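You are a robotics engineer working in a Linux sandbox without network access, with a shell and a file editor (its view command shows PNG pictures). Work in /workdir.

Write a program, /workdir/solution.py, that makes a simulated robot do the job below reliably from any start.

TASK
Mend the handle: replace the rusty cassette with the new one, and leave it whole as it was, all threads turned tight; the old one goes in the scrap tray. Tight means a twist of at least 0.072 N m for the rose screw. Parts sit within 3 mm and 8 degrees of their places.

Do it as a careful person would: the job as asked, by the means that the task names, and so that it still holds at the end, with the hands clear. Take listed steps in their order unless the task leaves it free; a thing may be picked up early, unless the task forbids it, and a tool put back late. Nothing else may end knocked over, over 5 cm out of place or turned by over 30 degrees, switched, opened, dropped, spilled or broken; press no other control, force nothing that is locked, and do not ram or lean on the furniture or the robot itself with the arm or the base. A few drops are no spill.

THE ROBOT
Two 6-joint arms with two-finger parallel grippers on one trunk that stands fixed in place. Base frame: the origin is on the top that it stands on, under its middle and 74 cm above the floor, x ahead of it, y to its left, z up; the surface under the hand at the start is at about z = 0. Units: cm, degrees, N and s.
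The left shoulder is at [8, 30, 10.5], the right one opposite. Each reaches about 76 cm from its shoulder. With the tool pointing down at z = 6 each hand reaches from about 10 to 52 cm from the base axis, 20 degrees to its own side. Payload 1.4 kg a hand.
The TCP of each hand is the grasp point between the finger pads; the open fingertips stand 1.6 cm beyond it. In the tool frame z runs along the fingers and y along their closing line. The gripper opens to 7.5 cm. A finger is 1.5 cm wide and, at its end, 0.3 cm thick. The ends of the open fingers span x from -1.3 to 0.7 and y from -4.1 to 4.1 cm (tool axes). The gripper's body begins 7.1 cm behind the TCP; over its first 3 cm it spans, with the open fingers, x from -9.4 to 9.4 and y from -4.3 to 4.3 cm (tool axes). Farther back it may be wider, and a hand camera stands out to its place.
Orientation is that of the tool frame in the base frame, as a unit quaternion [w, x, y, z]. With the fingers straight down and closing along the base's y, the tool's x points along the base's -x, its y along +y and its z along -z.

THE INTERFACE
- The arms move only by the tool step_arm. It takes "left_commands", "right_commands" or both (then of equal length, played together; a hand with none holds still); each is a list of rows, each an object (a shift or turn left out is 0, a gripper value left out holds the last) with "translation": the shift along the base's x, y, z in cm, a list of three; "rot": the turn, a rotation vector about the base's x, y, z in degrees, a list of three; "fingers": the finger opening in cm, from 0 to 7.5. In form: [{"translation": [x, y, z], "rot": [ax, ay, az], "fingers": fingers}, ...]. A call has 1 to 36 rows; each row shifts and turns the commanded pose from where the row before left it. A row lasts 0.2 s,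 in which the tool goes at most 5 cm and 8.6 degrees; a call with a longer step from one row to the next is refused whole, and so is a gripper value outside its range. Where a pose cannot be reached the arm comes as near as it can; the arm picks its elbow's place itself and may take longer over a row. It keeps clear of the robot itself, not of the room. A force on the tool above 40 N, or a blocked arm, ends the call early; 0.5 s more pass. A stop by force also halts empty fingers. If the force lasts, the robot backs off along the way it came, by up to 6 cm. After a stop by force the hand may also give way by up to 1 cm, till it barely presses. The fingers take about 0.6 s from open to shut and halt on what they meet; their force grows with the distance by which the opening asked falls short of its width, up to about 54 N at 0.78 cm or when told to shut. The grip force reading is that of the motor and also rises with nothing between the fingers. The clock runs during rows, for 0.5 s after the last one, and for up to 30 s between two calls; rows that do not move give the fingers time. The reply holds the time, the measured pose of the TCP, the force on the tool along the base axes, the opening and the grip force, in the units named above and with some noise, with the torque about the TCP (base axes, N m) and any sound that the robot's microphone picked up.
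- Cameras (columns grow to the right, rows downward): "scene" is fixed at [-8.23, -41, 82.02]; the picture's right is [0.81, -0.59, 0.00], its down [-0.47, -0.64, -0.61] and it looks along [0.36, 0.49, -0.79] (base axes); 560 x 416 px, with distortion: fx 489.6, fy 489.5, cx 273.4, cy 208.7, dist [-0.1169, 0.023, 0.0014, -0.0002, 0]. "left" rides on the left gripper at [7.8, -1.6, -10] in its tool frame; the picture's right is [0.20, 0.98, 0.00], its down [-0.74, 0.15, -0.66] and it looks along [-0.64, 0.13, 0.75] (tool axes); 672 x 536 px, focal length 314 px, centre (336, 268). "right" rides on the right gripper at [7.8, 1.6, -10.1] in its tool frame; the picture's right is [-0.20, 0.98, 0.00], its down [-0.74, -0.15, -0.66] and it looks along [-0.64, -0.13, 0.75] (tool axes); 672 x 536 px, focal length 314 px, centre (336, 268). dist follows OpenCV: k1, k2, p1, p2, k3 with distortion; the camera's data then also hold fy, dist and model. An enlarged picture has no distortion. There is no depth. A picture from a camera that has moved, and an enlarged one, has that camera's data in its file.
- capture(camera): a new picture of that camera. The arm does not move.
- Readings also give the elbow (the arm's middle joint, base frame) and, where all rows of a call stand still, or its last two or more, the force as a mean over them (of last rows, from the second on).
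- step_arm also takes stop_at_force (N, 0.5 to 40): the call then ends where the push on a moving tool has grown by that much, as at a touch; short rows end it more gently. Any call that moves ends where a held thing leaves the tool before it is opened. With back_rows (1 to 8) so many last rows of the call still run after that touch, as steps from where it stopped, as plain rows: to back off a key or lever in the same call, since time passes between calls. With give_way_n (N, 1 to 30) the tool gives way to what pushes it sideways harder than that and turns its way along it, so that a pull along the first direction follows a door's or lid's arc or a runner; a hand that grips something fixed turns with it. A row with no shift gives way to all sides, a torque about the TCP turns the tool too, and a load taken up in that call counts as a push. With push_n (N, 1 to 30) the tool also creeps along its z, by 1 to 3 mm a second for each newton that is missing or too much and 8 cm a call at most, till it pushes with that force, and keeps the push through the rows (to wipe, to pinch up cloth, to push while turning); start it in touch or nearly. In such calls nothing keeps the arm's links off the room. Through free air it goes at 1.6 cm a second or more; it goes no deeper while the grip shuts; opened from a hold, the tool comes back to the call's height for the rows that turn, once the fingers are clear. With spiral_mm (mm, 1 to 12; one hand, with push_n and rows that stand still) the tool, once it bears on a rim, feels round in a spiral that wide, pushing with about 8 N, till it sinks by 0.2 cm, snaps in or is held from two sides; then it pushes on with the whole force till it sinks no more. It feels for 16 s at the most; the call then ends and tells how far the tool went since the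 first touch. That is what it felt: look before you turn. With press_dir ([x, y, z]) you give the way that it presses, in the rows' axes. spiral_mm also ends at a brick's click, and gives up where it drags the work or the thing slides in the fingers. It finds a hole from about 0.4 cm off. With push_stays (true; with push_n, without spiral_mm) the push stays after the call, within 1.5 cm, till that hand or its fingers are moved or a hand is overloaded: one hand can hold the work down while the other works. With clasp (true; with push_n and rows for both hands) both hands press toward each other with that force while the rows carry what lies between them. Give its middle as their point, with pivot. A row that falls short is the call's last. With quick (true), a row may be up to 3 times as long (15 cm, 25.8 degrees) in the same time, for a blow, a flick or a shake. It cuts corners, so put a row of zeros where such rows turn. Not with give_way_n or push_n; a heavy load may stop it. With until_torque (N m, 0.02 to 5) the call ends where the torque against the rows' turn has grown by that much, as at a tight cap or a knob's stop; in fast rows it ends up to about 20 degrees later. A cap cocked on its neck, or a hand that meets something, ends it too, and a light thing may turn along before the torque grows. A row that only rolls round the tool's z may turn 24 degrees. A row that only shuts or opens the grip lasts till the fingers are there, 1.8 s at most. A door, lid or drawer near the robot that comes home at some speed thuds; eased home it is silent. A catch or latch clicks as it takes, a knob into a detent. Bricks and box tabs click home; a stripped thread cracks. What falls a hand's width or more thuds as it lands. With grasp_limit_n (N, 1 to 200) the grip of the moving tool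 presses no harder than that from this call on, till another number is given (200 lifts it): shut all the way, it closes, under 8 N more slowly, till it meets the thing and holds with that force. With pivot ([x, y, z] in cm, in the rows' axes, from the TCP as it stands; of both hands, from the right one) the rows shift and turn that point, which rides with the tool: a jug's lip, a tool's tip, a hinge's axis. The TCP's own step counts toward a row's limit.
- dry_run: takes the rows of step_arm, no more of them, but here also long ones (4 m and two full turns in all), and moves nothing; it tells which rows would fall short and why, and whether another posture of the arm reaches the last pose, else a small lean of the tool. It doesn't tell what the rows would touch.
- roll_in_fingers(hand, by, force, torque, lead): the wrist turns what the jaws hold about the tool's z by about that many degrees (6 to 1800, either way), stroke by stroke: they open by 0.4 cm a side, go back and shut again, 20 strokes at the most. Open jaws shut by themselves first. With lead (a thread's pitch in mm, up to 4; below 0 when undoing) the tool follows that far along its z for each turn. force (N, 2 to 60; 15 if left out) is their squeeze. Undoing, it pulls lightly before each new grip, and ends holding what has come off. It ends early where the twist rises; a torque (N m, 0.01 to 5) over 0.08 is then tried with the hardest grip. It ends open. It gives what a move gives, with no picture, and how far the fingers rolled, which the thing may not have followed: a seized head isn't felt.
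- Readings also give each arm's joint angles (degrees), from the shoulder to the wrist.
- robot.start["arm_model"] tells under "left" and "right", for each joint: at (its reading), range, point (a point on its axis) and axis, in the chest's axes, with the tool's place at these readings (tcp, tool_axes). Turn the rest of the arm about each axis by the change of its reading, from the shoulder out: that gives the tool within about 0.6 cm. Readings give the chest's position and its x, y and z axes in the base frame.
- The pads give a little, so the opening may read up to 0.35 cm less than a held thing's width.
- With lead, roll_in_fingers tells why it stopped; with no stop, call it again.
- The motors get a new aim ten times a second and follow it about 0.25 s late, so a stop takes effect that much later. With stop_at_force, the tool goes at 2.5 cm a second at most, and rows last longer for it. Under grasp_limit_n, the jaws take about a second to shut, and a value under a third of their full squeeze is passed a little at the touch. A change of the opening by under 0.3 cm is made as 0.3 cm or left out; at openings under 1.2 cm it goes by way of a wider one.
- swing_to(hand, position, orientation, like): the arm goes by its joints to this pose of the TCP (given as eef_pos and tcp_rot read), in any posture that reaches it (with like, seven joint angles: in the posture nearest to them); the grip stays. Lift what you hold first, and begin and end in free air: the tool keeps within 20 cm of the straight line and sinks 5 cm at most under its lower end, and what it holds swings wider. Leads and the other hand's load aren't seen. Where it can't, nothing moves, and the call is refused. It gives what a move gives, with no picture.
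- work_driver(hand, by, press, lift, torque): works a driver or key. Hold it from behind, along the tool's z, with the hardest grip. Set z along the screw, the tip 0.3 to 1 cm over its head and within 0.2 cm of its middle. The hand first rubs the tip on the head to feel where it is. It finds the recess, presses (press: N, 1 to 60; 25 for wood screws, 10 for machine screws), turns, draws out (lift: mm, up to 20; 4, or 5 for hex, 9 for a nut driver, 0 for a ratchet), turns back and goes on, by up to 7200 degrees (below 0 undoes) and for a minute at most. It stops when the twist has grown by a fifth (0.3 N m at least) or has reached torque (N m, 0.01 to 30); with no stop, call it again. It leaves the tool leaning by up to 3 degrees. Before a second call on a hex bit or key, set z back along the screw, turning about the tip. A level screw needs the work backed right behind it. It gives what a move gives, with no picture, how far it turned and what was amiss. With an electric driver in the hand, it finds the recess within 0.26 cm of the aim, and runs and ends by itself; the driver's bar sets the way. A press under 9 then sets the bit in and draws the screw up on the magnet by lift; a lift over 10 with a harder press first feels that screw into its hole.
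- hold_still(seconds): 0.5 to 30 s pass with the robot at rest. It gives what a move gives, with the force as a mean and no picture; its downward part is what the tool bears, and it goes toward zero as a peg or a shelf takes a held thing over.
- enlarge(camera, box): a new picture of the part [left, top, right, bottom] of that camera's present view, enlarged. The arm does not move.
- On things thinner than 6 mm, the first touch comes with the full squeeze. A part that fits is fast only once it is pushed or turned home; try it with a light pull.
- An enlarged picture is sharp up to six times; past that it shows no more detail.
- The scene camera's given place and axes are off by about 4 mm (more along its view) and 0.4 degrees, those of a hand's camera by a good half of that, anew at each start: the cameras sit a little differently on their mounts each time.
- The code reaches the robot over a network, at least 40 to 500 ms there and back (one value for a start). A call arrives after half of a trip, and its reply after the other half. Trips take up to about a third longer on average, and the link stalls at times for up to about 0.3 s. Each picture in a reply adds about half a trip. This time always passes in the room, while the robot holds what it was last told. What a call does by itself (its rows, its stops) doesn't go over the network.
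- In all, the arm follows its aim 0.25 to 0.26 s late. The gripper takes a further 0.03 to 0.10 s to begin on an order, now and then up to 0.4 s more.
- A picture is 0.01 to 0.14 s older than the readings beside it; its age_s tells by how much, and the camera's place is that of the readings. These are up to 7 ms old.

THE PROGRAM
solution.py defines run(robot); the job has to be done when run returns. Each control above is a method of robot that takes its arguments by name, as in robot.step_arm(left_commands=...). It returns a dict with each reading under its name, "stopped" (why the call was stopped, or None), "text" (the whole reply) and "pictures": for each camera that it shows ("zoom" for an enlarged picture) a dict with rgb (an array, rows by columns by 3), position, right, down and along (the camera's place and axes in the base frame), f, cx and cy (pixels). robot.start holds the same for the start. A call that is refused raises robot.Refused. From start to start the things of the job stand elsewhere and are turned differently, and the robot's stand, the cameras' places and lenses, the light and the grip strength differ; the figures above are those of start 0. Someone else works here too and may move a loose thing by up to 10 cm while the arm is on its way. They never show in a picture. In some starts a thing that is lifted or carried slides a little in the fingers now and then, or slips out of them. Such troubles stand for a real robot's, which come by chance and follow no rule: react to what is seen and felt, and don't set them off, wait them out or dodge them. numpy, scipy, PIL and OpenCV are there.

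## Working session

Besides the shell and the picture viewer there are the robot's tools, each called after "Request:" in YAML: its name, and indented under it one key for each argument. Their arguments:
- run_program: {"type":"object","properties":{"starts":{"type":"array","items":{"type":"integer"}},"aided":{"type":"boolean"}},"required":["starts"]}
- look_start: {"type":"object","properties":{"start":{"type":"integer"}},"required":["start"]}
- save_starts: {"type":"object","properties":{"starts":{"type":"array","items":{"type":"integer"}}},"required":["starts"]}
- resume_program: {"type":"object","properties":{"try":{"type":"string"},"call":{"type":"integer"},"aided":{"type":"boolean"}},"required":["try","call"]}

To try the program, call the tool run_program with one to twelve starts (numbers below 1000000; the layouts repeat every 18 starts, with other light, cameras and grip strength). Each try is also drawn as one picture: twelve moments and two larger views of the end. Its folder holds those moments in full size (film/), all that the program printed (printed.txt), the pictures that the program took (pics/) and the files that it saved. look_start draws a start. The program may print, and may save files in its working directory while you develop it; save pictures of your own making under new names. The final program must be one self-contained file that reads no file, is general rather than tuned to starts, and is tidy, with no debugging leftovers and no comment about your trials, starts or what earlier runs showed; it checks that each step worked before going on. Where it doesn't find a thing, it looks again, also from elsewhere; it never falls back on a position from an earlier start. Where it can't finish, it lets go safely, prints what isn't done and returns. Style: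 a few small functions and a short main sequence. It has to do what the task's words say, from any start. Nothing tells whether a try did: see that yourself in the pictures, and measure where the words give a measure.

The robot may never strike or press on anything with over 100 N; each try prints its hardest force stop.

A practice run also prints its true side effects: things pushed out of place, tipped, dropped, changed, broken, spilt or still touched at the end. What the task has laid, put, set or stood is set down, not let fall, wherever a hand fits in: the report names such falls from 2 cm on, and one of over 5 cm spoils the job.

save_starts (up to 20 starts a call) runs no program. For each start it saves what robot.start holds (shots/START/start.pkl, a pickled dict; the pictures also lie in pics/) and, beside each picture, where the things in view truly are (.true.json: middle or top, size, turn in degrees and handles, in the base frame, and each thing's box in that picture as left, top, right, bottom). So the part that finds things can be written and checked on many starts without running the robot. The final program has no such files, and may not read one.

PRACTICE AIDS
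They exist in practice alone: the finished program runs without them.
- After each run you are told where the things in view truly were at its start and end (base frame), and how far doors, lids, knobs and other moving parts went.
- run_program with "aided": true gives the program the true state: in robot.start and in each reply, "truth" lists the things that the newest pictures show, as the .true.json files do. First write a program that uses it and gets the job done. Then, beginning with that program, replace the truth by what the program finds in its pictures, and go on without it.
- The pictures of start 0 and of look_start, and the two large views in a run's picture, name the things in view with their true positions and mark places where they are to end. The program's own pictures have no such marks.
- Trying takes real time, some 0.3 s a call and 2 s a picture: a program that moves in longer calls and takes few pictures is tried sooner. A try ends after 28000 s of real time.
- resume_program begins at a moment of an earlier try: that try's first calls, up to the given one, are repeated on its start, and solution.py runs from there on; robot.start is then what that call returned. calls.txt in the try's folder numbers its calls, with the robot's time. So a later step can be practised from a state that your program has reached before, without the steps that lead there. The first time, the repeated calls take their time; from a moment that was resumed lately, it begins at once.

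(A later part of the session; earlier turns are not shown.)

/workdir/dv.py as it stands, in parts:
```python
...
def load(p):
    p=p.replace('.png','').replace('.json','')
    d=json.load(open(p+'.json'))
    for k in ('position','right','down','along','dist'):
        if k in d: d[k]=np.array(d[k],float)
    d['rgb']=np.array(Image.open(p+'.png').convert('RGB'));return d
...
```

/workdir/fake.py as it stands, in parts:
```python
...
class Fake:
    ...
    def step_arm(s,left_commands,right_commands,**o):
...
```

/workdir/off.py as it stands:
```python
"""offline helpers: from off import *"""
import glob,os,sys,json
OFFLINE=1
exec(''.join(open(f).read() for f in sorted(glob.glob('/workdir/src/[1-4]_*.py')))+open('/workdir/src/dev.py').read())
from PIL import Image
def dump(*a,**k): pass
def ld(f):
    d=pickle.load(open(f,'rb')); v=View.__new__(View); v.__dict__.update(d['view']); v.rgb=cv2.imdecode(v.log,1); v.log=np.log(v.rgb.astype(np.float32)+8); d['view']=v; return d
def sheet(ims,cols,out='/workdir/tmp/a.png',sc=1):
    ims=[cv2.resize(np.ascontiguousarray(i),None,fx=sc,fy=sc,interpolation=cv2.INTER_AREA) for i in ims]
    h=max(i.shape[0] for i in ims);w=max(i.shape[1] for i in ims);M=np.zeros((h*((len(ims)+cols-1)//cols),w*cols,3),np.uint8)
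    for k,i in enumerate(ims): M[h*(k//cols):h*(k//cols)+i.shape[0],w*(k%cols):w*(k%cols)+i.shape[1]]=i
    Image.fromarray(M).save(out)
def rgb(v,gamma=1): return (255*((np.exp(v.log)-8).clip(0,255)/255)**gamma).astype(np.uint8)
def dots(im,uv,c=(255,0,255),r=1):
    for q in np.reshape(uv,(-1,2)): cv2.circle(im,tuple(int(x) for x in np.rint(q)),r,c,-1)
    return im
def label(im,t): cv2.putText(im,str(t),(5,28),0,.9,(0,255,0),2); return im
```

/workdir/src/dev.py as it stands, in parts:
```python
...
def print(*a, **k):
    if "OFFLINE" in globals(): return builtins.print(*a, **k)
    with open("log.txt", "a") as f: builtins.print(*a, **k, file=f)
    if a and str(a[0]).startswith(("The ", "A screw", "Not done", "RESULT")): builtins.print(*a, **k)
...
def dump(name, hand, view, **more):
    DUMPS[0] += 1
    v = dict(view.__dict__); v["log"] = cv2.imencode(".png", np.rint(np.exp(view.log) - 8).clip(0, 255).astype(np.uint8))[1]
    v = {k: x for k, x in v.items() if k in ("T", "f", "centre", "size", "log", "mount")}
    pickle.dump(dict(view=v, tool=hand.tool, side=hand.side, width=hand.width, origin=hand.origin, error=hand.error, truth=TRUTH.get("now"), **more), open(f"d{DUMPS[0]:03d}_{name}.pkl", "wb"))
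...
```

```bash
cd /workdir; cat > graze.sh <<'G'
cat > solution.py <<F
import numpy as np,pickle
from scipy.spatial.transform import Rotation
GRIP,ROW,N=$1,$2,$3
L=[]
def yaw(s): w,x,y,z=s["right_tcp_rot"]; R=Rotation.from_quat([x,y,z,w]).as_matrix(); return np.degrees(np.arctan2(R[1,1],R[0,1]))-90
def T(robot,s):
    r=robot.enlarge(camera="right",box=[230,190,440,358]); L.append((s["right_eef_pos"],yaw(s),r["pictures"]["zoom"]))
    t=sorted((t for t in r["truth"] if t["name"] in("rose screw","rose plate")),key=lambda t:-t["centre"][1])
    return t,f'{s["right_eef_pos"][2]} {yaw(s):.1f} '+" ".join(f'{x["tilt"]}/{x["foot_top_z"][0]}/{x["yaw"]:.0f}' for x in t)
def run(robot):
    out=[]
    def go(rows,**k): return robot.step_arm(right_commands=rows,left_commands=[{}]*len(rows),**k)
    s=go([{"fingers":0},{},{},{},{},{}],grasp_limit_n=GRIP); t,txt=T(robot,s); out.append(txt)
    n=int(round(.4/ROW)); s=go([{"translation":[0,0,.05]}]); up=.0
    for d in ([0]+[1]*5+[-1]*10+[1]*10+[-1]*10)[:N]:
        s=go([{"rot":[0,0,d]},{}])
        s=go([{"translation":[0,0,-.4/n]}]*n+[{}])
        t,a=T(robot,s)
        if len(t)<3 or max(x["tilt"] for x in t)>20: out.append(a+" THROWN"); break
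        s=go([{"translation":[0,0,.2]}]*2+[{}])
        t,b=T(robot,s); out.append(a+"  |  "+b)
        if len(t)<3 or max(x["tilt"] for x in t)>20: out.append("THROWN"); break
    pickle.dump(L,open("L.pkl","wb")); open("out.txt","w").write("\n".join(out)+"\n")
F
G
sh graze.sh 200 .1 26
```

```text
(no output)
```

Request:
resume_program:
  try: "038_start112"
  call: 332
  aided: true

```text
start 112: the program ran to its end; ended at 729 s after 61 calls; force stops 0; side effects: handle plate is still touched; picture: runs/046_start112/film.png
truly, at the start (base frame, cm): new cassette middle [13.8, -6.8, 0.5], turned -51.0 degrees; rose cover middle [28.0, -2.5, 4.8], turned -90.0 degrees; door lever middle [28.0, 2.4, 8.1], turned -90.0 degrees; handle scrap top [36.3, 20.9, 0.4], turned -111.0 degrees; scrap tray middle [36.3, 20.9, 1.1], turned -111.0 degrees; cross screwdriver middle [21.3, 31.2, 1.5], turned -109.0 degrees; door handle leaflet middle [57.9, 0.4, 13.3], turned -80.0 degrees
truly, at the end (base frame, cm): new cassette middle [13.8, -6.8, 0.5], turned -51.0 degrees; rose plate middle [28.0, -2.5, 5.5], turned -91.0 degrees; rose screw middle [28.0, -0.7, 4.9], turned 15.0 degrees; rose screw middle [27.8, -4.2, 5.8], turned 160.0 degrees; rose cover middle [24.1, 4.5, 4.8], turned -90.0 degrees; door lever middle [33.6, -5.2, 2.8], turned -90.0 degrees; rusty cassette middle [28.0, -2.5, 4.0], turned -89.0 degrees; cross screwdriver middle [21.3, 31.2, 1.5], turned -109.0 degrees; scrap tray middle [36.3, 20.9, 1.1], turned -111.0 degrees; door handle leaflet middle [57.9, 0.4, 13.3], turned -80.0 degrees
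```

```bash
cd /workdir; cat runs/046_start112/out.txt
```

```text
8.0 0.5 0/3.8/19 0/5.5/-90 0/3.8/-140
7.58 0.7 0/3.4/19 0/5.1/-90 0/3.4/-141  |  7.85 0.5 0/3.7/19 0/5.4/-90 0/3.7/-141
7.67 1.4 0/3.5/19 0/5.2/-89 0/3.5/-140  |  7.99 1.4 0/3.8/19 0/5.5/-89 0/3.8/-140
7.73 2.3 0/3.6/20 0/5.3/-88 0/3.6/-139  |  7.96 2.3 0/3.8/20 0/5.5/-88 0/3.8/-139
7.69 3.2 0/3.6/21 0/5.3/-87 0/3.6/-138  |  7.98 3.3 1/3.9/21 1/5.5/-87 1/3.9/-138
7.69 4.3 0/3.5/22 0/5.2/-86 0/3.5/-137  |  7.85 4.3 0/3.7/23 0/5.4/-86 0/3.7/-137
7.61 5.4 1/3.5/21 1/5.1/-85 1/3.4/-138  |  7.94 5.5 1/3.8/21 1/5.4/-85 1/3.8/-138
7.73 4.6 0/3.6/21 0/5.3/-86 0/3.6/-139  |  7.96 4.5 0/3.8/21 0/5.5/-86 0/3.8/-139
7.61 3.8 0/3.4/20 0/5.1/-87 3/3.4/-87  |  7.92 3.8 0/3.8/20 0/5.4/-87 0/3.8/-87
7.59 2.9 5/3.5/18 0/5.1/-88 5/3.5/-89  |  7.97 2.8 0/3.8/17 0/5.5/-88 0/3.8/-90
7.67 1.7 0/3.5/16 0/5.2/-89 0/3.5/-91  |  8.06 1.7 0/3.9/16 0/5.6/-89 0/3.9/-91
7.63 0.7 2/3.5/16 0/5.2/-90 0/3.5/-92  |  7.82 0.7 0/3.6/16 0/5.3/-90 0/3.6/-92
7.61 -0.1 0/3.4/15 0/5.1/-91 32/4.3/160 THROWN
```

```bash
cd /workdir; python3 - <<'F'
s=open('graze.sh').read()
s=s.replace("""        t,a=T(robot,s)
""","""        t,a=T(robot,s); more=0
        while t[1]["foot_top_z"][0]>5.15 and more<.3 and max(x["tilt"] for x in t)<20:
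            s=go([{"translation":[0,0,-.05]}]); more+=.05; t,a=T(robot,s)
""").replace("""[{"translation":[0,0,.2]}]*2+[{}]""","""[{"translation":[0,0,.2+more/2]}]*2+[{}]""")
open('graze.sh','w').write(s)
F
sh graze.sh 5 .1 36
```

```text
(no output)
```

Request:
resume_program:
  try: "038_start112"
  call: 332
  aided: true

```text
start 112: the program ran to its end; ended at 696 s after 33 calls; force stops 0; side effects: handle plate is still touched; picture: runs/047_start112/film.png
truly, at the start (base frame, cm): new cassette middle [13.8, -6.8, 0.5], turned -51.0 degrees; rose cover middle [28.0, -2.5, 4.8], turned -90.0 degrees; door lever middle [28.0, 2.4, 8.1], turned -90.0 degrees; handle scrap top [36.3, 20.9, 0.4], turned -111.0 degrees; scrap tray middle [36.3, 20.9, 1.1], turned -111.0 degrees; cross screwdriver middle [21.3, 31.2, 1.5], turned -109.0 degrees; door handle leaflet middle [57.9, 0.4, 13.3], turned -80.0 degrees
truly, at the end (base frame, cm): new cassette middle [13.8, -6.8, 0.5], turned -51.0 degrees; rose plate middle [28.0, -2.5, 5.7], turned -89.0 degrees; rose screw middle [27.8, -0.6, 5.8], turned 42.0 degrees; rose screw middle [22.3, 0.1, 3.8], turned 38.0 degrees; rose cover middle [24.1, 4.5, 4.8], turned -90.0 degrees; door lever middle [33.6, -5.2, 2.8], turned -90.0 degrees; rusty cassette middle [28.0, -2.5, 4.0], turned -95.0 degrees; cross screwdriver middle [21.3, 31.2, 1.5], turned -109.0 degrees; scrap tray middle [36.3, 20.9, 1.1], turned -111.0 degrees; door handle leaflet middle [57.9, 0.4, 13.3], turned -80.0 degrees
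```

```bash
cd /workdir; cat runs/047_start112/out.txt
```

```text
7.96 0.4 0/3.8/19 0/5.5/-90 0/3.8/-140
7.55 0.3 0/3.4/18 0/5.1/-90 3/3.5/-24  |  7.91 0.3 0/3.7/18 0/5.4/-90 0/3.8/-24
7.56 1.5 0/3.4/20 0/5.1/-89 3/3.5/-24  |  7.89 1.5 0/3.7/20 0/5.4/-89 0/3.7/-23
7.59 2.4 0/3.4/21 0/5.1/-88 2/3.4/-4  |  7.94 2.4 0/3.8/21 0/5.5/-88 1/3.8/-1
7.56 3.3 84/3.1/38 28/4.2/42 6/5.0/-89 THROWN
```

```bash
cd /workdir; cat > t10.py <<'F'
from off import *
L=pickle.load(open(sys.argv[1]+'/L.pkl','rb'))
def shift(a,b,c,r,mask,m=22):
    x,y=c; T=a[y-r:y+r+1,x-r:x+r+1]; S=b[y-r-m:y+r+m+1,x-r-m:x+r+m+1]
    M=cv2.matchTemplate(S,T,cv2.TM_SQDIFF,mask=mask); j,i=np.unravel_index(M[1:-1,1:-1].argmin(),np.subtract(M.shape,2)); j+=1;i+=1
    f=lambda u,v,w:(u-w)/2/(u-2*v+w)
    return np.array([i-m+f(*M[j,i-1:i+2]),j-m+f(*M[j-1:j+2,i])])
G=[cv2.GaussianBlur(np.log(np.array(l[2]['rgb'])[...,1].astype(np.float32)+8),(0,0),1) for l in L]
Y,X=np.mgrid[-36:37,-36:37]; R=np.hypot(X,Y); mask=((R>22)&(R<33)).astype(np.float32)
ey=np.array([274,-45])/3.6; ex=np.array([45,274])/3.6*.85; B=inv(np.c_[ex,ey])
for k,g in enumerate(G):
    if k%int(sys.argv[2])==0: print(k,L[k][0],round(L[k][1],1),'-y',B@shift(G[0],g,(194,185),36,mask),'+y',B@shift(G[0],g,(468,140),36,mask))
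F
python3 t10.py runs/046_start112 1;python3 t10.py runs/047_start112 1
```

```text
0 [27.54, -0.08, 8.0] 0.5 -y [-0. -0.] +y [-0. -0.]
1 [27.54, -0.09, 7.58] 0.7 -y [0.   0.04] +y [-0. -0.]
2 [27.56, -0.12, 7.85] 0.5 -y [0.   0.04] +y [-0. -0.]
3 [27.56, -0.09, 7.67] 1.4 -y [0.   0.04] +y [-0. -0.]
4 [27.58, -0.11, 7.99] 1.4 -y [-0.    0.04] +y [-0.  0.]
5 [27.46, -0.01, 7.73] 2.3 -y [-0.    0.04] +y [-0.  0.]
6 [27.42, 0.01, 7.96] 2.3 -y [-0.    0.04] +y [-0.  0.]
7 [27.49, -0.06, 7.69] 3.2 -y [-0.    0.05] +y [-0. -0.]
8 [27.51, -0.05, 7.98] 3.3 -y [-0.    0.04] +y [-0.  0.]
9 [27.53, -0.1, 7.69] 4.3 -y [-0.    0.05] +y [-0. -0.]
10 [27.54, -0.11, 7.85] 4.3 -y [-0.    0.05] +y [-0. -0.]
11 [27.46, -0.04, 7.61] 5.4 -y [-0.12  0.09] +y [0.17 0.  ]
12 [27.43, -0.02, 7.94] 5.5 -y [-0.12  0.09] +y [0.17 0.  ]
13 [27.47, -0.05, 7.73] 4.6 -y [-0.12  0.09] +y [0.17 0.  ]
14 [27.51, -0.09, 7.96] 4.5 -y [-0.12  0.09] +y [0.17 0.  ]
15 [27.47, -0.09, 7.61] 3.8 -y [-0.21  0.18] +y [0.17 0.  ]
16 [27.51, -0.08, 7.92] 3.8 -y [-0.2   0.17] +y [0.17 0.  ]
17 [27.49, -0.03, 7.59] 2.9 -y [0.01 0.08] +y [0.1  0.02]
18 [27.51, -0.05, 7.97] 2.8 -y [-0.02  0.11] +y [0.12 0.02]
19 [27.52, -0.07, 7.67] 1.7 -y [-0.02  0.11] +y [0.12 0.01]
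20 [27.57, -0.08, 8.06] 1.7 -y [-0.02  0.11] +y [0.12 0.02]
21 [27.59, -0.09, 7.63] 0.7 -y [-0.03  0.1 ] +y [0.   0.02]
22 [27.57, -0.06, 7.82] 0.7 -y [-0.04  0.1 ] +y [0.01 0.02]
23 [27.56, -0.11, 7.61] -0.1 -y [0.32 0.03] +y [0.01 0.02]
0 [27.53, -0.08, 7.96] 0.4 -y [-0.  0.] +y [-0. -0.]
1 [27.53, -0.06, 7.6] 0.3 -y [-0.15  0.11] +y [0.   0.01]
2 [27.56, -0.09, 7.55] 0.3 -y [-0.13 -0.01] +y [0.   0.01]
3 [27.52, -0.05, 7.91] 0.3 -y [-0.16  0.02] +y [0.   0.01]
4 [27.5, -0.05, 7.63] 1.3 -y [0.04 0.04] +y [0.05 0.01]
5 [27.46, 0.01, 7.56] 1.5 -y [0.08 0.03] +y [0.05 0.01]
6 [27.48, -0.03, 7.89] 1.5 -y [0.01 0.04] +y [0.05 0.01]
7 [27.54, -0.1, 7.65] 2.3 -y [0.01 0.04] +y [0.05 0.01]
8 [27.49, -0.04, 7.59] 2.4 -y [-0.15  0.2 ] +y [0.05 0.01]
9 [27.49, -0.04, 7.94] 2.4 -y [-0.13  0.19] +y [0.05 0.01]
10 [27.53, -0.08, 7.65] 3.4 -y [-0.12  0.19] +y [0.05 0.01]
11 [27.55, -0.1, 7.64] 3.4 -y [-0.12  0.19] +y [0.05 0.01]
12 [27.55, -0.09, 7.64] 3.4 -y [-0.12  0.19] +y [0.05 0.01]
13 [27.52, -0.11, 7.56] 3.3 -y [-0.05  0.31] +y [0.4  0.18]
```

```bash
cd /workdir; cat > graze2.sh <<'G'
cat > solution.py <<F
import numpy as np,pickle
from scipy.spatial.transform import Rotation
ROW,SEQ=$1,$2
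L=[]
def yaw(s): w,x,y,z=s["right_tcp_rot"]; R=Rotation.from_quat([x,y,z,w]).as_matrix(); return np.degrees(np.arcsin(R[2,1]))
def T(robot,s,keep=False):
    r=robot.enlarge(camera="right",box=[230,190,440,358])
    if keep: L.append((s["right_eef_pos"],yaw(s),r["pictures"]["zoom"]))
    t=sorted((t for t in r["truth"] if t["name"] in("rose screw","rose plate")),key=lambda t:-t["centre"][1])
    return t,f'{s["right_eef_pos"][1:]} {yaw(s):.1f} '+" ".join(f'{x["tilt"]}/{x["foot_top_z"][0]}/{x["yaw"]:.0f}' for x in t)
def run(robot):
    out=[]
    def go(rows,**k): return robot.step_arm(right_commands=rows,left_commands=[{}]*len(rows),**k)
    s=go([{"translation":[0,0,.05]}]); t,txt=T(robot,s,1); out.append(txt)
    n=int(round(.4/ROW))
    up=lambda t:[x for x in t if x["name"]=="rose screw" and x["tilt"]<20 and x["foot_top_z"][0]<4.1]
    plate=lambda t:[x for x in t if x["name"]=="rose plate"][0]
    for d in SEQ:
        s=go([{"rot":[d,0,0]},{}],pivot=[0,0,-1.5])
        s=go([{"translation":[0,0,-.4/n]}]*n+[{}])
        t,a=T(robot,s); more=0
        while up(t) and plate(t)["foot_top_z"][0]>5.15 and more<.3:
            s=go([{"translation":[0,0,-.05]}]); more+=.05; t,a=T(robot,s)
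        s=go([{"translation":[0,0,.2+more/2]}]*2+[{}])
        t,b=T(robot,s,1); out.append(a+"  |  "+b)
        if not up(t): out.append("THROWN"); break
    pickle.dump(L,open("L.pkl","wb")); open("out.txt","w").write("\n".join(out)+"\n")
F
G
sh graze2.sh .1 "[1.5,1.5,-2,-2,-2,2,2,2,-3,-3,3,3,-3,-3,3,3,-3,-3,3,3,-3]"
```

```text
(no output)
```

Request:
resume_program:
  try: "038_start112"
  call: 332
  aided: true

```text
start 112: the program ran to its end; ended at 791 s after 129 calls; force stops 0; side effects: handle plate is still touched; picture: runs/048_start112/film.png
truly, at the start (base frame, cm): new cassette middle [13.8, -6.8, 0.5], turned -51.0 degrees; rose cover middle [28.0, -2.5, 4.8], turned -90.0 degrees; door lever middle [28.0, 2.4, 8.1], turned -90.0 degrees; handle scrap top [36.3, 20.9, 0.4], turned -111.0 degrees; scrap tray middle [36.3, 20.9, 1.1], turned -111.0 degrees; cross screwdriver middle [21.3, 31.2, 1.5], turned -109.0 degrees; door handle leaflet middle [57.9, 0.4, 13.3], turned -80.0 degrees
truly, at the end (base frame, cm): new cassette middle [13.8, -6.8, 0.5], turned -51.0 degrees; rose plate middle [28.0, -2.5, 5.8], turned -90.0 degrees; rose screw middle [28.2, -0.8, 5.1], turned 18.0 degrees; rose screw middle [28.1, -4.4, 5.1], turned -28.0 degrees; rose cover middle [24.1, 4.5, 4.8], turned -90.0 degrees; door lever middle [33.6, -5.2, 2.8], turned -90.0 degrees; rusty cassette middle [28.0, -2.5, 4.0], turned -86.0 degrees; cross screwdriver middle [21.3, 31.2, 1.5], turned -109.0 degrees; scrap tray middle [36.3, 20.9, 1.1], turned -111.0 degrees; door handle leaflet middle [57.9, 0.4, 13.3], turned -80.0 degrees
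```

```bash
cd /workdir; python3 t10.py runs/048_start112 1 | sed 's/.*-y/-y/' | paste runs/048_start112/out.txt -
```

```text
[-0.08, 8.0] 5.9 0/3.8/19 0/5.5/-90 0/3.8/-140	-y [-0. -0.] +y [-0. -0.]
[-0.07, 7.64] 6.6 2/3.5/19 1/5.1/-90 4/3.4/136  |  [-0.13, 7.8] 6.7 1/3.6/22 1/5.2/-90 3/3.5/128	-y [-0.16 -0.  ] +y [ 0.2  -0.03]
[-0.14, 7.56] 8.4 8/3.4/20 3/4.9/-90 0/3.3/126  |  [-0.19, 7.81] 8.4 3/3.5/19 3/5.1/-90 3/3.4/126	-y [0.02 0.1 ] +y [ 0.05 -0.02]
[-0.04, 7.63] 6.9 4/3.5/96 1/5.1/-90 1/3.4/126  |  [-0.02, 7.92] 6.9 1/3.7/93 1/5.3/-90 1/3.6/126	-y [0.02 0.1 ] +y [0.2  0.04]
[-0.01, 7.65] 5.0 1/3.4/98 1/5.1/-90 1/3.5/126  |  [-0.07, 8.0] 4.9 1/3.8/98 1/5.5/-90 1/3.8/153	-y [0.23 0.21] +y [-0.01  0.01]
[0.06, 7.64] 2.8 3/3.5/81 3/5.1/-90 3/3.6/153  |  [0.04, 8.04] 2.8 3/3.8/78 3/5.5/-90 3/4.0/153	-y [0.23 0.22] +y [0.16 0.04]
[-0.04, 7.48] 4.4 4/3.3/-141 1/5.0/-90 1/3.5/153  |  [-0.08, 7.85] 4.7 1/3.6/-141 1/5.3/-90 1/3.7/153	-y [0.19 0.17] +y [-0.18  0.17]
[-0.11, 7.65] 6.6 4/3.5/-141 1/5.1/-90 5/3.4/-169  |  [-0.09, 7.89] 6.6 1/3.7/-141 1/5.3/-90 3/3.7/-167	-y [-0.21  0.19] +y [0.   0.05]
[-0.17, 7.68] 8.2 3/3.5/-141 3/5.0/-90 8/3.4/-168  |  [-0.18, 7.87] 8.4 3/3.6/-141 3/5.1/-90 6/3.4/-169	-y [-0.21 -0.08] +y [0.   0.05]
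[-0.07, 7.58] 6.1 1/3.4/-135 1/5.0/-90 4/3.4/-168  |  [-0.02, 7.91] 5.9 0/3.7/-135 0/5.4/-90 1/3.7/-165	-y [-0.2  -0.05] +y [-0.    0.01]
[0.0, 7.59] 3.0 2/3.5/-150 3/5.1/-90 3/3.6/-159  |  [0.02, 7.98] 2.9 1/3.8/-150 3/5.5/-90 3/4.0/-159	-y [-0.19  0.01] +y [ 0.15 -0.11]
[-0.11, 7.6] 5.7 0/3.5/140 2/5.1/-90 2/3.4/-157  |  [-0.12, 7.93] 5.6 0/3.8/138 2/5.4/-90 2/3.7/-157	-y [-0.    0.07] +y [ 0.12 -0.03]
[-0.19, 7.51] 8.4 5/3.3/-21 4/4.7/-90 14/3.4/-167  |  [-0.18, 7.81] 8.4 4/3.6/-21 4/5.0/-90 5/3.4/-167	-y [-0.22  0.16] +y [-0.17 -0.1 ]
[-0.06, 7.61] 6.1 3/3.4/-21 2/5.0/-90 6/3.4/-168  |  [-0.06, 7.79] 6.1 2/3.6/-21 2/5.2/-90 3/3.5/-158	-y [-0.19  0.01] +y [-0.17 -0.1 ]
[0.03, 7.68] 3.2 2/3.5/-20 3/5.1/-89 3/3.6/-158  |  [0.05, 8.02] 3.0 2/3.9/-20 3/5.5/-89 3/4.0/-158	-y [-0.19  0.01] +y [-0.16 -0.1 ]
[-0.09, 7.54] 5.6 2/3.4/27 2/5.0/-89 10/3.4/121  |  [-0.1, 7.76] 5.6 2/3.6/27 2/5.2/-89 3/3.6/123	-y [-0.24  0.12] +y [-0.   -0.02]
[-0.21, 7.46] 8.6 0/3.3/-126 4/4.6/-90 0/3.3/131  |  [-0.15, 7.68] 8.4 3/3.4/-125 3/4.9/-90 3/3.3/132	-y [0.03 0.1 ] +y [0.02 0.04]
[-0.04, 7.54] 6.1 5/3.3/-165 2/5.0/-90 4/3.3/-180  |  [-0.07, 7.87] 6.2 2/3.6/-165 2/5.2/-90 3/3.6/-179	-y [-0.18  0.2 ] +y [-0.27 -0.08]
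[0.0, 7.6] 3.0 5/3.5/-165 3/5.0/-89 4/3.6/-177  |  [0.03, 7.91] 3.0 3/3.7/-170 4/5.3/-90 4/3.9/-177	-y [-0.17  0.19] +y [0.03 0.04]
[-0.06, 7.62] 5.6 2/3.4/-176 2/5.0/-90 3/3.4/-179  |  [-0.1, 7.88] 5.6 2/3.7/-176 2/5.3/-90 2/3.7/-178	-y [-0.17  0.19] +y [-0.01 -0.01]
[-0.11, 7.52] 8.7 0/3.3/41 1/4.9/-90 6/3.4/-176  |  [-0.15, 7.64] 8.8 1/3.3/41 1/4.9/-90 6/3.4/-176	-y [ 0.03 -0.13] +y [-0.05  0.02]
[0.01, 7.59] 5.9 6/3.4/18 4/4.9/-90 5/3.4/-27  |  [-0.03, 7.83] 5.9 4/3.6/18 4/5.2/-90 4/3.6/-28	-y [0.18 0.01] +y [ 0.16 -0.1 ]
```

```bash
cd /workdir; cat > graze3.sh <<'G'
cat > solution.py <<F
import numpy as np,pickle
from scipy.spatial.transform import Rotation
DOWN,SEQ=$1,$2
L=[]
def yaw(s): w,x,y,z=s["right_tcp_rot"]; R=Rotation.from_quat([x,y,z,w]).as_matrix(); return np.degrees(np.arcsin(R[2,1]))
def T(robot,s,keep=False):
    r=robot.enlarge(camera="right",box=[230,190,440,358])
    if keep: L.append((s["right_eef_pos"],yaw(s),r["pictures"]["zoom"]))
    t=sorted((t for t in r["truth"] if t["name"] in("rose screw","rose plate")),key=lambda t:-t["centre"][1])
    return t,f'{s["right_eef_pos"][2]} {yaw(s):.1f} '+" ".join(f'{x["tilt"]}/{x["foot_top_z"][0]}/{x["yaw"]:.0f}' for x in t)
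def run(robot):
    out=[]
    def go(rows,**k): return robot.step_arm(right_commands=rows,left_commands=[{}]*len(rows),**k)
    s=go([{"translation":[0,0,.2]},{}]); t,txt=T(robot,s,1); out.append(txt)
    up=lambda t:[x for x in t if x["name"]=="rose screw" and x["tilt"]<20 and x["foot_top_z"][0]<4.3]
    for d in SEQ:
        s=go([{"rot":[d[0],0,d[1]]},{}],pivot=[0,0,-1.5])
        s=go([{"translation":[0,0,z]} for z in DOWN]+[{}],quick=True)
        t,a=T(robot,s)
        s=go([{"translation":[0,0,-sum(DOWN)/3]}]*3+[{}]); f=s["right_force"][2]
        t,b=T(robot,s,1); out.append(a+"  |  "+b+f" {f}")
        if not up(t): out.append("THROWN"); break
    pickle.dump(L,open("L.pkl","wb")); open("out.txt","w").write("\n".join(out)+"\n")
F
G
sh graze3.sh "[-1.]" "[(0,0),(1.5,0),(-1.5,0),(-1.5,0),(1.5,0),(0,2),(0,-2),(0,-2),(0,2),(1.5,0),(-3,0),(3,0),(-3,0),(1.5,2),(0,-4),(0,4),(0,-2)]"
```

```text
(no output)
```

Request:
resume_program:
  try: "038_start112"
  call: 332
  aided: true

```text
start 112: the program ran to its end; ended at 748 s after 87 calls; force stops 0; side effects: handle plate is still touched; picture: runs/049_start112/film.png
truly, at the start (base frame, cm): new cassette middle [13.8, -6.8, 0.5], turned -51.0 degrees; rose cover middle [28.0, -2.5, 4.8], turned -90.0 degrees; door lever middle [28.0, 2.4, 8.1], turned -90.0 degrees; handle scrap top [36.3, 20.9, 0.4], turned -111.0 degrees; scrap tray middle [36.3, 20.9, 1.1], turned -111.0 degrees; cross screwdriver middle [21.3, 31.2, 1.5], turned -109.0 degrees; door handle leaflet middle [57.9, 0.4, 13.3], turned -80.0 degrees
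truly, at the end (base frame, cm): new cassette middle [13.8, -6.8, 0.5], turned -51.0 degrees; rose plate middle [28.0, -2.5, 5.6], turned -85.0 degrees; rose screw middle [28.0, -4.3, 5.0], turned -51.0 degrees; rose cover middle [24.1, 4.5, 4.8], turned -90.0 degrees; door lever middle [33.6, -5.2, 2.8], turned -90.0 degrees; rusty cassette middle [28.0, -2.5, 4.0], turned -85.0 degrees; cross screwdriver middle [21.3, 31.2, 1.5], turned -109.0 degrees; scrap tray middle [36.3, 20.9, 1.1], turned -111.0 degrees; door handle leaflet middle [57.9, 0.4, 13.3], turned -80.0 degrees
```

```bash
cd /workdir; python3 t10.py runs/049_start112 1 | sed 's/.*-y/-y/' | paste runs/049_start112/out.txt -
```

```text
8.06 5.9 0/3.9/19 0/5.6/-90 0/3.9/-140	-y [-0.  0.] +y [-0. -0.]
7.15 5.9 0/3.3/19 0/4.7/-90 0/3.3/-140  |  7.76 5.7 0/3.5/19 0/5.2/-90 0/3.6/-140 -1.3	-y [-0.01  0.06] +y [-0.01 -0.01]
7.13 7.3 0/3.3/18 1/4.5/-90 0/3.3/-140  |  7.94 7.1 1/3.7/19 1/5.3/-90 1/3.6/-140 0.0	-y [-0.01  0.06] +y [-0.02  0.01]
7.16 5.9 0/3.3/19 0/4.7/-90 0/3.3/-140  |  7.95 5.5 1/3.7/19 1/5.4/-90 1/3.8/-140 -0.6	-y [-0.01  0.05] +y [-0.02 -0.01]
7.16 4.6 0/3.3/19 1/4.6/-90 0/3.3/-140  |  7.97 3.9 2/3.8/18 2/5.5/-90 2/3.9/-140 -1.7	-y [-0.03  0.05] +y [-0.02 -0.  ]
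7.19 5.7 0/3.3/18 1/4.6/-90 0/3.3/-141  |  7.79 5.4 1/3.5/18 1/5.2/-90 1/3.5/-141 -1.4	-y [0.02 0.07] +y [ 0.01 -0.01]
7.27 5.7 0/3.3/20 0/4.8/-88 14/3.3/59  |  7.97 5.4 1/3.7/20 1/5.4/-88 2/3.8/54 -1.4	-y [0.22 0.08] +y [0.03 0.  ]
7.2 5.5 0/3.3/18 1/4.7/-90 14/3.4/6  |  7.99 5.2 1/3.7/18 1/5.4/-90 1/3.8/4 -0.9	-y [0.19 0.21] +y [-0.01 -0.01]
7.18 5.8 0/3.3/16 1/4.6/-92 14/3.3/17  |  7.74 5.3 1/3.4/16 1/5.1/-92 2/3.5/17 -2.0	-y [-0.24  0.1 ] +y [-0.07  0.01]
7.06 5.7 0/3.3/17 1/4.5/-90 9/3.2/-70  |  7.77 5.1 1/3.5/18 1/5.1/-90 1/3.5/-71 -1.0	-y [-0.01  0.06] +y [-0.05 -0.01]
7.19 7.3 84/-0.4/75 1/4.7/-85 12/3.2/-50  |  8.04 7.3 84/-0.4/75 1/5.5/-85 1/3.8/-50 -1.0	-y [-0.04  0.01] +y [-0.19  0.31]
7.56 4.6 84/-0.4/75 2/5.2/-86 2/3.6/-51  |  7.7 4.2 84/-0.4/75 3/5.1/-86 3/3.6/-51 -7.3	-y [-0.05  0.01] +y [-0.19  0.32]
7.12 7.2 84/-0.4/75 1/4.6/-85 0/3.5/-50  |  7.94 7.2 84/-0.4/75 1/5.3/-85 1/3.7/-50 -1.6	-y [-0.1   0.03] +y [-0.19  0.31]
7.35 4.7 84/-0.4/75 2/4.9/-86 7/3.4/-51  |  7.54 4.0 84/-0.4/75 3/4.9/-86 3/3.4/-51 -10.8	-y [-0.09 -0.11] +y [-0.19  0.32]
7.2 6.1 84/-0.4/75 0/4.8/-84 0/3.3/-49  |  7.5 5.6 84/-0.4/75 0/4.9/-84 0/3.3/-49 -12.6	-y [-0.21 -0.1 ] +y [-0.19  0.31]
6.98 5.8 84/-0.4/75 0/4.5/-87 0/3.3/-56  |  7.68 5.5 84/-0.4/75 1/5.1/-87 1/3.5/-55 -2.1	-y [-1.14  0.1 ] +y [-0.19  0.3 ]
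7.72 6.2 84/-0.4/75 1/5.4/-84 1/3.8/-53  |  7.88 5.6 84/-0.4/75 0/5.4/-84 0/3.7/-50 -4.2	-y [-0.17 -0.09] +y [-0.2   0.31]
7.01 5.9 84/-0.4/75 0/4.5/-85 0/3.3/-51  |  7.67 5.7 84/-0.4/75 0/5.2/-85 0/3.5/-51 -1.8	-y [-0.21 -0.1 ] +y [-0.2   0.31]
```

```bash
cd /workdir; sh graze3.sh "[-1.]" "[(0,0),(1.5,0),(-1.5,0),(-1.5,0),(1.5,0),(0,2),(0,-2),(0,-2),(0,2),(1.5,0),(-3,0),(3,0),(-3,0),(1.5,2),(0,-4),(0,4),(0,-2)]"; python3 - <<'F'
s=open('solution.py').read()
s=s.replace("""        s=go([{"translation":[0,0,z]} for z in DOWN]+[{}],quick=True)
        t,a=T(robot,s)
""","""        s=go([{"fingers":5.8},{},{}])
        t,a=T(robot,s)
        s=go([{"translation":[0,0,-.55]}]*2+[{},{"fingers":0},{},{}])
""").replace("-sum(DOWN)/3","1.1/3")
open('solution.py','w').write(s)
F
```

```text
(no output)
```

Request:
resume_program:
  try: "038_start112"
  call: 332
  aided: true

```text
start 112: the program ran to its end; ended at 796 s after 104 calls; force stops 0; side effects: handle plate is still touched; picture: runs/050_start112/film.png
truly, at the start (base frame, cm): new cassette middle [13.8, -6.8, 0.5], turned -51.0 degrees; rose cover middle [28.0, -2.5, 4.8], turned -90.0 degrees; door lever middle [28.0, 2.4, 8.1], turned -90.0 degrees; handle scrap top [36.3, 20.9, 0.4], turned -111.0 degrees; scrap tray middle [36.3, 20.9, 1.1], turned -111.0 degrees; cross screwdriver middle [21.3, 31.2, 1.5], turned -109.0 degrees; door handle leaflet middle [57.9, 0.4, 13.3], turned -80.0 degrees
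truly, at the end (base frame, cm): new cassette middle [13.8, -6.8, 0.5], turned -51.0 degrees; rose plate middle [28.0, -2.5, 5.7], turned -90.0 degrees; rose screw middle [29.6, 0.8, 3.8], turned -93.0 degrees; rose screw middle [28.0, -4.3, 5.0], turned 124.0 degrees; rose cover middle [24.1, 4.5, 4.8], turned -90.0 degrees; door lever middle [33.6, -5.2, 2.8], turned -90.0 degrees; rusty cassette middle [28.0, -2.5, 4.0], turned -90.0 degrees; cross screwdriver middle [21.3, 31.2, 1.5], turned -109.0 degrees; scrap tray middle [36.3, 20.9, 1.1], turned -111.0 degrees; door handle leaflet middle [57.9, 0.4, 13.3], turned -80.0 degrees
```

```bash
cd /workdir; cat runs/050_start112/out.txt; sh graze3.sh "[-1.9,.4]" "[(0,0),(1.5,0),(-1.5,0),(-1.5,0),(1.5,0),(0,2),(0,-2),(0,-2),(0,2),(1.5,0),(-3,0),(3,0),(-3,0),(1.5,2),(0,-4),(0,4),(0,-2)]"; sed -i 's/\[0,0,.2\]},{}\]); t,txt/[0,0,.7]},{}]); t,txt/; s/<4.3\]/<4.7]/' solution.py
```

```text
8.06 5.9 0/3.9/19 0/5.6/-90 0/3.9/-140
8.22 5.9 0/3.3/19 0/4.5/-87 0/3.3/-139  |  7.99 5.3 1/3.7/19 1/5.3/-88 1/3.7/-138 -1.2
8.21 7.3 0/3.3/16 0/4.5/-89 0/3.3/-137  |  8.08 7.1 0/3.7/16 0/5.4/-90 0/3.7/-137 -0.6
8.25 6.3 0/3.3/-2 0/4.5/-91 0/3.3/-140  |  7.9 5.6 0/3.4/-2 0/5.1/-90 0/3.4/-139 -1.4
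8.2 4.6 0/3.3/-2 0/4.5/-90 0/3.3/-139  |  8.02 4.0 1/3.5/-2 1/5.2/-90 1/3.5/-139 -1.9
8.28 5.6 0/3.3/-6 0/4.5/-90 0/3.3/-138  |  8.06 5.6 0/3.7/-6 0/5.4/-90 0/3.7/-138 -1.8
8.14 6.1 0/3.3/-5 0/4.5/-90 0/3.3/-133  |  7.94 5.4 1/3.4/-5 1/5.1/-90 1/3.5/-133 -1.2
8.27 5.8 0/3.3/-5 0/4.5/-89 0/3.3/-137  |  8.13 5.6 0/3.7/-5 0/5.4/-90 0/3.7/-137 -1.2
8.16 6.0 0/3.3/-5 0/4.5/-90 16/3.3/-46  |  8.1 5.4 1/3.6/-4 1/5.3/-90 1/3.6/-56 -0.8
8.26 5.8 14/3.4/-1 0/4.5/-89 0/3.3/-55  |  8.28 5.8 0/4.0/-1 0/5.7/-89 0/4.0/-55 -1.9
8.22 7.3 16/3.3/-12 0/4.5/-88 0/3.3/-53  |  7.98 6.9 4/3.4/-13 1/5.1/-89 1/3.5/-53 -1.4
8.28 4.6 0/3.3/-15 0/4.5/-91 0/3.3/-51  |  8.21 4.2 0/3.6/-15 0/5.3/-90 0/3.7/-51 -1.0
8.28 7.4 0/3.3/-15 0/4.5/-87 13/3.3/-124  |  8.18 7.2 0/3.7/-15 0/5.4/-88 2/3.7/-125 -0.9
8.24 4.6 5/3.5/-14 0/4.5/-89 13/3.4/-157  |  8.08 4.2 84/3.1/-93 0/5.2/-89 0/3.5/-176 -1.7
8.37 5.9 84/3.1/-93 0/4.5/-91 0/3.3/-177  |  8.2 5.5 84/3.1/-93 0/5.4/-90 0/3.7/-177 -1.5
8.31 5.9 84/3.1/-93 0/4.5/-93 0/3.3/179  |  8.27 5.4 84/3.1/-93 0/5.4/-92 0/3.8/179 -1.2
8.4 5.9 84/3.1/-93 0/4.5/-89 0/3.3/-177  |  8.23 5.9 84/3.1/-93 0/5.4/-89 0/3.7/-177 -1.0
8.36 5.8 84/3.1/-93 0/4.5/-89 0/3.3/124  |  8.28 5.8 84/3.1/-93 0/5.3/-90 0/3.6/124 -0.2
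```

Request:
resume_program:
  try: "038_start112"
  call: 332
  aided: true

```text
start 112: the program ran to its end; ended at 691 s after 27 calls; force stops 0; side effects: handle plate is still touched; picture: runs/051_start112/film.png
truly, at the start (base frame, cm): new cassette middle [13.8, -6.8, 0.5], turned -51.0 degrees; rose cover middle [28.0, -2.5, 4.8], turned -90.0 degrees; door lever middle [28.0, 2.4, 8.1], turned -90.0 degrees; handle scrap top [36.3, 20.9, 0.4], turned -111.0 degrees; scrap tray middle [36.3, 20.9, 1.1], turned -111.0 degrees; cross screwdriver middle [21.3, 31.2, 1.5], turned -109.0 degrees; door handle leaflet middle [57.9, 0.4, 13.3], turned -80.0 degrees
truly, at the end (base frame, cm): new cassette middle [13.8, -6.8, 0.5], turned -51.0 degrees; rose plate middle [28.0, -2.5, 6.4], turned -90.0 degrees; rose screw middle [32.6, 1.6, 3.8], turned 141.0 degrees; rose screw middle [23.0, -4.2, 3.8], turned 105.0 degrees; rose cover middle [24.1, 4.5, 4.8], turned -90.0 degrees; door lever middle [33.6, -5.2, 2.8], turned -90.0 degrees; rusty cassette middle [28.0, -2.5, 4.0], turned -87.0 degrees; cross screwdriver middle [21.3, 31.2, 1.5], turned -109.0 degrees; scrap tray middle [36.3, 20.9, 1.1], turned -111.0 degrees; door handle leaflet middle [57.9, 0.4, 13.3], turned -80.0 degrees
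```

```bash
cd /workdir; python3 t10.py runs/051_start112 1 | sed 's/.*-y/-y/' | paste runs/051_start112/out.txt -
```

```text
8.46 5.9 0/4.3/19 0/6.0/-90 0/4.3/-140	-y [-0. -0.] +y [-0. -0.]
7.1 5.9 0/3.3/19 0/4.6/-90 0/3.3/-137  |  8.31 5.5 1/4.2/19 1/5.8/-90 1/4.2/-137 -2.0	-y [-0.04  0.06] +y [-0.05 -0.01]
7.11 7.3 13/3.4/19 1/4.5/-90 0/3.3/-135  |  8.56 7.1 1/4.3/18 1/5.9/-90 1/4.2/-135 -1.7	-y [-0.    0.08] +y [ 0.17 -0.1 ]
7.13 5.9 84/3.2/141 0/4.6/-90 0/3.3/-133  |  8.42 5.7 84/3.1/141 0/5.9/-90 0/4.2/-132 -1.0	-y [-0.06  0.05] +y [-0.31 -0.11]
7.15 4.6 84/3.1/141 1/4.6/-90 0/3.3/-133  |  8.62 4.2 84/3.1/141 2/6.0/-90 2/4.4/-133 -1.5	-y [-0.07  0.05] +y [-0.31 -0.11]
7.15 5.8 84/3.1/141 0/4.6/-90 84/3.1/105  |  8.54 5.5 84/3.1/141 0/6.0/-90 84/3.1/105 -1.4	-y [-0.35 -0.05] +y [-0.31 -0.11]
THROWN	
```

```bash
cd /workdir
cat > drop.sh <<'G'
cat > solution.py <<F
import numpy as np,pickle
SEED,N,H=$1,$2,$3
def T(robot,s):
    r=robot.enlarge(camera="right",box=[230,190,440,358])
    t=sorted((t for t in r["truth"] if t["name"] in("rose screw","rose plate")),key=lambda t:-t["centre"][1])
    return t," ".join(f'{x["tilt"]}/{x["foot_top_z"][0]}' for x in t if x["tilt"]<60)
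def run(robot):
    out=[]; rng=np.random.default_rng(SEED)
    def go(rows,**k): return robot.step_arm(right_commands=rows,left_commands=[{}]*len(rows),**k)
    s=go([{"translation":[0,0,H]},{}]); t,txt=T(robot,s); out.append(txt); now=np.zeros(3)
    up=lambda t:[x for x in t if x["name"]=="rose screw" and x["tilt"]<40 and abs(x["centre"][0]-28)<1]
    for k in range(N):
        want=rng.uniform(-1,1,3)*[1.3,1.3,2]
        s=go([{"rot":(want-now).tolist()},{}],pivot=[0,0,-1.5]); now=want
        s=go([{"fingers":5.8},{},{}])
        t,a=T(robot,s)
        s=go([{"rot":(-now).tolist()},{"translation":[0,0,-.45-H/2]},{"translation":[0,0,-.45-H/2]},{},{"fingers":0},{},{}],pivot=[0,0,-1.5]); now=np.zeros(3)
        t,b=T(robot,s)
        s=go([{"translation":[0,0,(.9+H)/4]}]*4+[{}])
        t,c=T(robot,s); out.append(a+" | "+("=" if a==b else b)+" | "+c)
        if not up(t): out.append("THROWN"); break
    open("out.txt","w").write("\n".join(out)+"\n")
F
G
sh drop.sh 1 30 .2
```

```text
(no output)
```

Request:
resume_program:
  try: "038_start112"
  call: 332
  aided: true

```text
start 112: the program ran to its end; ended at 940 s after 212 calls; force stops 0; side effects: handle screw0 is still touched; picture: runs/052_start112/film.png
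truly, at the start (base frame, cm): new cassette middle [13.8, -6.8, 0.5], turned -51.0 degrees; rose cover middle [28.0, -2.5, 4.8], turned -90.0 degrees; door lever middle [28.0, 2.4, 8.1], turned -90.0 degrees; handle scrap top [36.3, 20.9, 0.4], turned -111.0 degrees; scrap tray middle [36.3, 20.9, 1.1], turned -111.0 degrees; cross screwdriver middle [21.3, 31.2, 1.5], turned -109.0 degrees; door handle leaflet middle [57.9, 0.4, 13.3], turned -80.0 degrees
truly, at the end (base frame, cm): new cassette middle [13.8, -6.8, 0.5], turned -51.0 degrees; rose plate middle [28.0, -2.6, 4.9], turned -92.0 degrees; rose screw middle [28.3, -0.8, 5.0], turned -110.0 degrees; rose screw middle [24.6, -7.3, 3.8], turned 13.0 degrees; rose cover middle [24.1, 4.5, 4.8], turned -90.0 degrees; door lever middle [33.6, -5.2, 2.8], turned -90.0 degrees; rusty cassette middle [28.0, -2.4, 4.0], turned -90.0 degrees; cross screwdriver middle [21.3, 31.2, 1.5], turned -109.0 degrees; scrap tray middle [36.3, 20.9, 1.1], turned -111.0 degrees; door handle leaflet middle [57.9, 0.4, 13.3], turned -80.0 degrees
```

```bash
cd /workdir; cat runs/052_start112/out.txt
```

```text
0/3.9 0/5.6 0/3.9
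0/3.3 0/4.5 16/3.3 | 0/3.3 0/4.5 15/3.3 | 0/3.8 0/5.5 1/3.8
0/3.3 0/4.5 15/3.4 | 0/3.3 0/4.5 14/3.4 | 0/3.7 0/5.4 0/3.7
0/3.3 0/4.5 10/3.2 | = | 0/3.7 0/5.4 2/3.8
0/3.3 0/4.5 16/3.3 | 0/3.3 0/4.5 13/3.4 | 0/3.6 0/5.3 1/3.7
0/3.3 0/4.5 0/3.3 | = | 0/3.5 0/5.2 0/3.5
0/3.3 0/4.5 0/3.3 | = | 0/3.8 0/5.5 0/3.8
0/3.3 0/4.5 0/3.3 | = | 0/3.4 0/5.1 0/3.4
0/3.3 0/4.5 0/3.3 | = | 0/3.8 0/5.5 0/3.8
0/3.3 0/4.5 0/3.3 | = | 1/3.5 1/5.2 1/3.6
0/3.3 0/4.5 0/3.3 | = | 1/3.5 1/5.2 1/3.6
0/3.3 0/4.5 0/3.3 | = | 1/3.5 1/5.1 1/3.5
0/3.3 0/4.5 0/3.3 | = | 0/3.7 0/5.4 0/3.7
0/3.3 0/4.5 0/3.3 | = | 0/3.5 0/5.2 0/3.5
0/3.3 0/4.5 0/3.3 | = | 0/3.6 0/5.3 0/3.6
0/3.3 0/4.5 0/3.3 | = | 0/3.8 0/5.5 0/3.8
0/3.3 0/4.5 0/3.3 | = | 0/3.6 0/5.3 0/3.6
0/3.3 0/4.5 0/3.3 | = | 1/3.4 1/5.1 1/3.5
0/3.3 0/4.5 0/3.3 | = | 0/3.7 0/5.4 0/3.7
0/3.3 0/4.5 0/3.3 | = | 0/3.7 0/5.4 0/3.7
0/3.3 0/4.5 0/3.3 | = | 1/4.0 1/5.7 1/4.0
0/3.3 0/4.5 0/3.3 | = | 1/3.3 0/4.5 1/3.3
0/3.3 0/4.5 0/3.3 | = | 0/3.7 0/5.3 0/3.7
0/3.3 0/4.5 0/3.3 | = | 1/3.3 1/4.5 1/3.3
0/3.3 0/4.5 0/3.3 | 2/3.3 0/4.5 1/3.3 | 8/4.0 1/5.0 12/4.0
0/3.3 0/4.5 9/3.4 | 0/3.3 0/4.5 13/3.3 | 1/3.6 1/5.3 1/3.6
0/3.3 0/4.5 0/3.3 | = | 0/3.4 0/4.5 14/3.5
11/3.2 0/4.5 15/3.4 | 15/3.6 0/4.5 16/3.5 | 16/4.3 2/5.0 17/4.3
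15/3.4 0/4.5 | 18/3.4 0/4.5 | 18/3.4 0/4.5
14/3.4 0/4.5 | 16/3.4 0/4.5 | 16/3.4 0/4.5
13/3.4 0/4.5 | 16/3.4 0/4.5 | 16/3.4 0/4.5
```

```bash
cd /workdir; python3 - <<'F'
s=open('drop.sh').read()
s=s.replace("SEED,N,H=$1,$2,$3","SEED,N,H,A=$1,$2,$3,$4").replace("*[1.3,1.3,2]","*[1.3,1.3,2]*A")
s=s.replace(""",{},{"fingers":0},{},{}],pivot=[0,0,-1.5]); now=np.zeros(3)
""",""",{}],pivot=[0,0,-1.5]); now=np.zeros(3)
        s=go([{"translation":(.7*np.subtract([27.54,-.08,7.02],s["right_eef_pos"])).tolist()},{},{"fingers":0},{},{}])
""")
open('drop.sh','w').write(s)
F
sh drop.sh 2 36 .2 1.8
```

```text
(no output)
```

Request:
resume_program:
  try: "038_start112"
  call: 332
  aided: true

```text
start 112: the program ran to its end; ended at 1009 s after 290 calls; force stops 0; side effects: handle plate is still touched; picture: runs/053_start112/film.png
truly, at the start (base frame, cm): new cassette middle [13.8, -6.8, 0.5], turned -51.0 degrees; rose cover middle [28.0, -2.5, 4.8], turned -90.0 degrees; door lever middle [28.0, 2.4, 8.1], turned -90.0 degrees; handle scrap top [36.3, 20.9, 0.4], turned -111.0 degrees; scrap tray middle [36.3, 20.9, 1.1], turned -111.0 degrees; cross screwdriver middle [21.3, 31.2, 1.5], turned -109.0 degrees; door handle leaflet middle [57.9, 0.4, 13.3], turned -80.0 degrees
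truly, at the end (base frame, cm): new cassette middle [13.8, -6.8, 0.5], turned -51.0 degrees; rose plate middle [28.0, -2.5, 5.8], turned -90.0 degrees; rose screw middle [28.0, -0.7, 5.2], turned 11.0 degrees; rose screw middle [28.3, -4.2, 5.2], turned -70.0 degrees; rose cover middle [24.1, 4.5, 4.8], turned -90.0 degrees; door lever middle [33.6, -5.2, 2.8], turned -90.0 degrees; rusty cassette middle [28.0, -2.5, 4.0], turned -90.0 degrees; cross screwdriver middle [21.3, 31.2, 1.5], turned -109.0 degrees; scrap tray middle [36.3, 20.9, 1.1], turned -111.0 degrees; door handle leaflet middle [57.9, 0.4, 13.3], turned -80.0 degrees
```

```bash
cd /workdir; sed 's/0\/3.3 0\/4.5 0\/3.3 | = |/ok/' runs/053_start112/out.txt
```

```text
0/3.9 0/5.6 0/3.9
ok 0/3.6 0/5.3 0/3.6
6/3.2 0/4.5 0/3.3 | 0/3.3 0/4.6 0/3.3 | 0/3.7 0/5.4 0/3.8
ok 1/3.4 1/5.1 1/3.5
ok 0/3.6 0/5.3 0/3.6
ok 1/3.6 1/5.3 1/3.6
ok 1/3.6 1/5.3 1/3.6
ok 1/3.5 1/5.2 1/3.6
ok 1/3.6 1/5.2 1/3.6
ok 1/3.6 1/5.3 1/3.6
11/3.2 0/4.5 11/3.2 | 10/3.2 0/4.5 11/3.2 | 2/3.7 0/5.4 5/3.7
ok 0/3.6 0/5.3 0/3.6
ok 0/3.7 0/5.4 0/3.7
ok 0/3.7 0/5.4 0/3.7
ok 1/3.5 1/5.2 1/3.6
ok 0/3.4 0/5.1 0/3.4
ok 1/3.6 1/5.3 1/3.7
ok 0/3.8 0/5.5 0/3.8
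ok 1/3.4 1/5.1 1/3.5
ok 1/3.5 1/5.2 1/3.6
0/3.3 0/4.5 14/3.3 | = | 0/3.7 0/5.4 0/3.7
ok 0/3.6 0/5.3 0/3.6
16/3.4 0/4.5 0/3.3 | 15/3.4 0/4.5 0/3.3 | 1/3.8 0/5.5 0/3.8
ok 1/3.5 1/5.2 1/3.6
13/3.3 0/4.5 0/3.3 | 12/3.3 0/4.5 0/3.3 | 0/3.5 0/5.2 0/3.5
ok 1/3.6 1/5.2 1/3.6
0/3.3 0/4.5 17/3.3 | 0/3.3 0/4.5 16/3.3 | 0/3.6 0/5.3 1/3.6
0/3.3 0/4.5 13/3.4 | = | 0/3.8 0/5.5 24/4.3
0/3.3 0/4.5 41/4.3 | 0/3.3 0/4.5 41/4.2 | 0/3.4 0/5.1 42/4.9
14/3.4 0/4.5 38/4.2 | 14/3.4 0/4.5 36/4.1 | 1/3.8 0/5.5 36/5.2
0/3.3 0/4.5 10/3.2 | 0/3.3 0/4.5 9/3.2 | 1/3.5 1/5.2 1/3.6
0/3.3 0/4.5 17/3.3 | = | 0/3.7 0/5.4 3/3.8
ok 0/3.5 0/5.2 0/3.6
ok 0/3.6 0/5.3 0/3.6
ok 1/3.5 1/5.2 1/3.5
17/3.3 0/4.5 0/3.3 | 16/3.3 0/4.5 0/3.3 | 1/3.7 0/5.4 0/3.8
0/3.3 0/4.5 17/3.4 | = | 1/3.7 1/5.4 1/3.8
```

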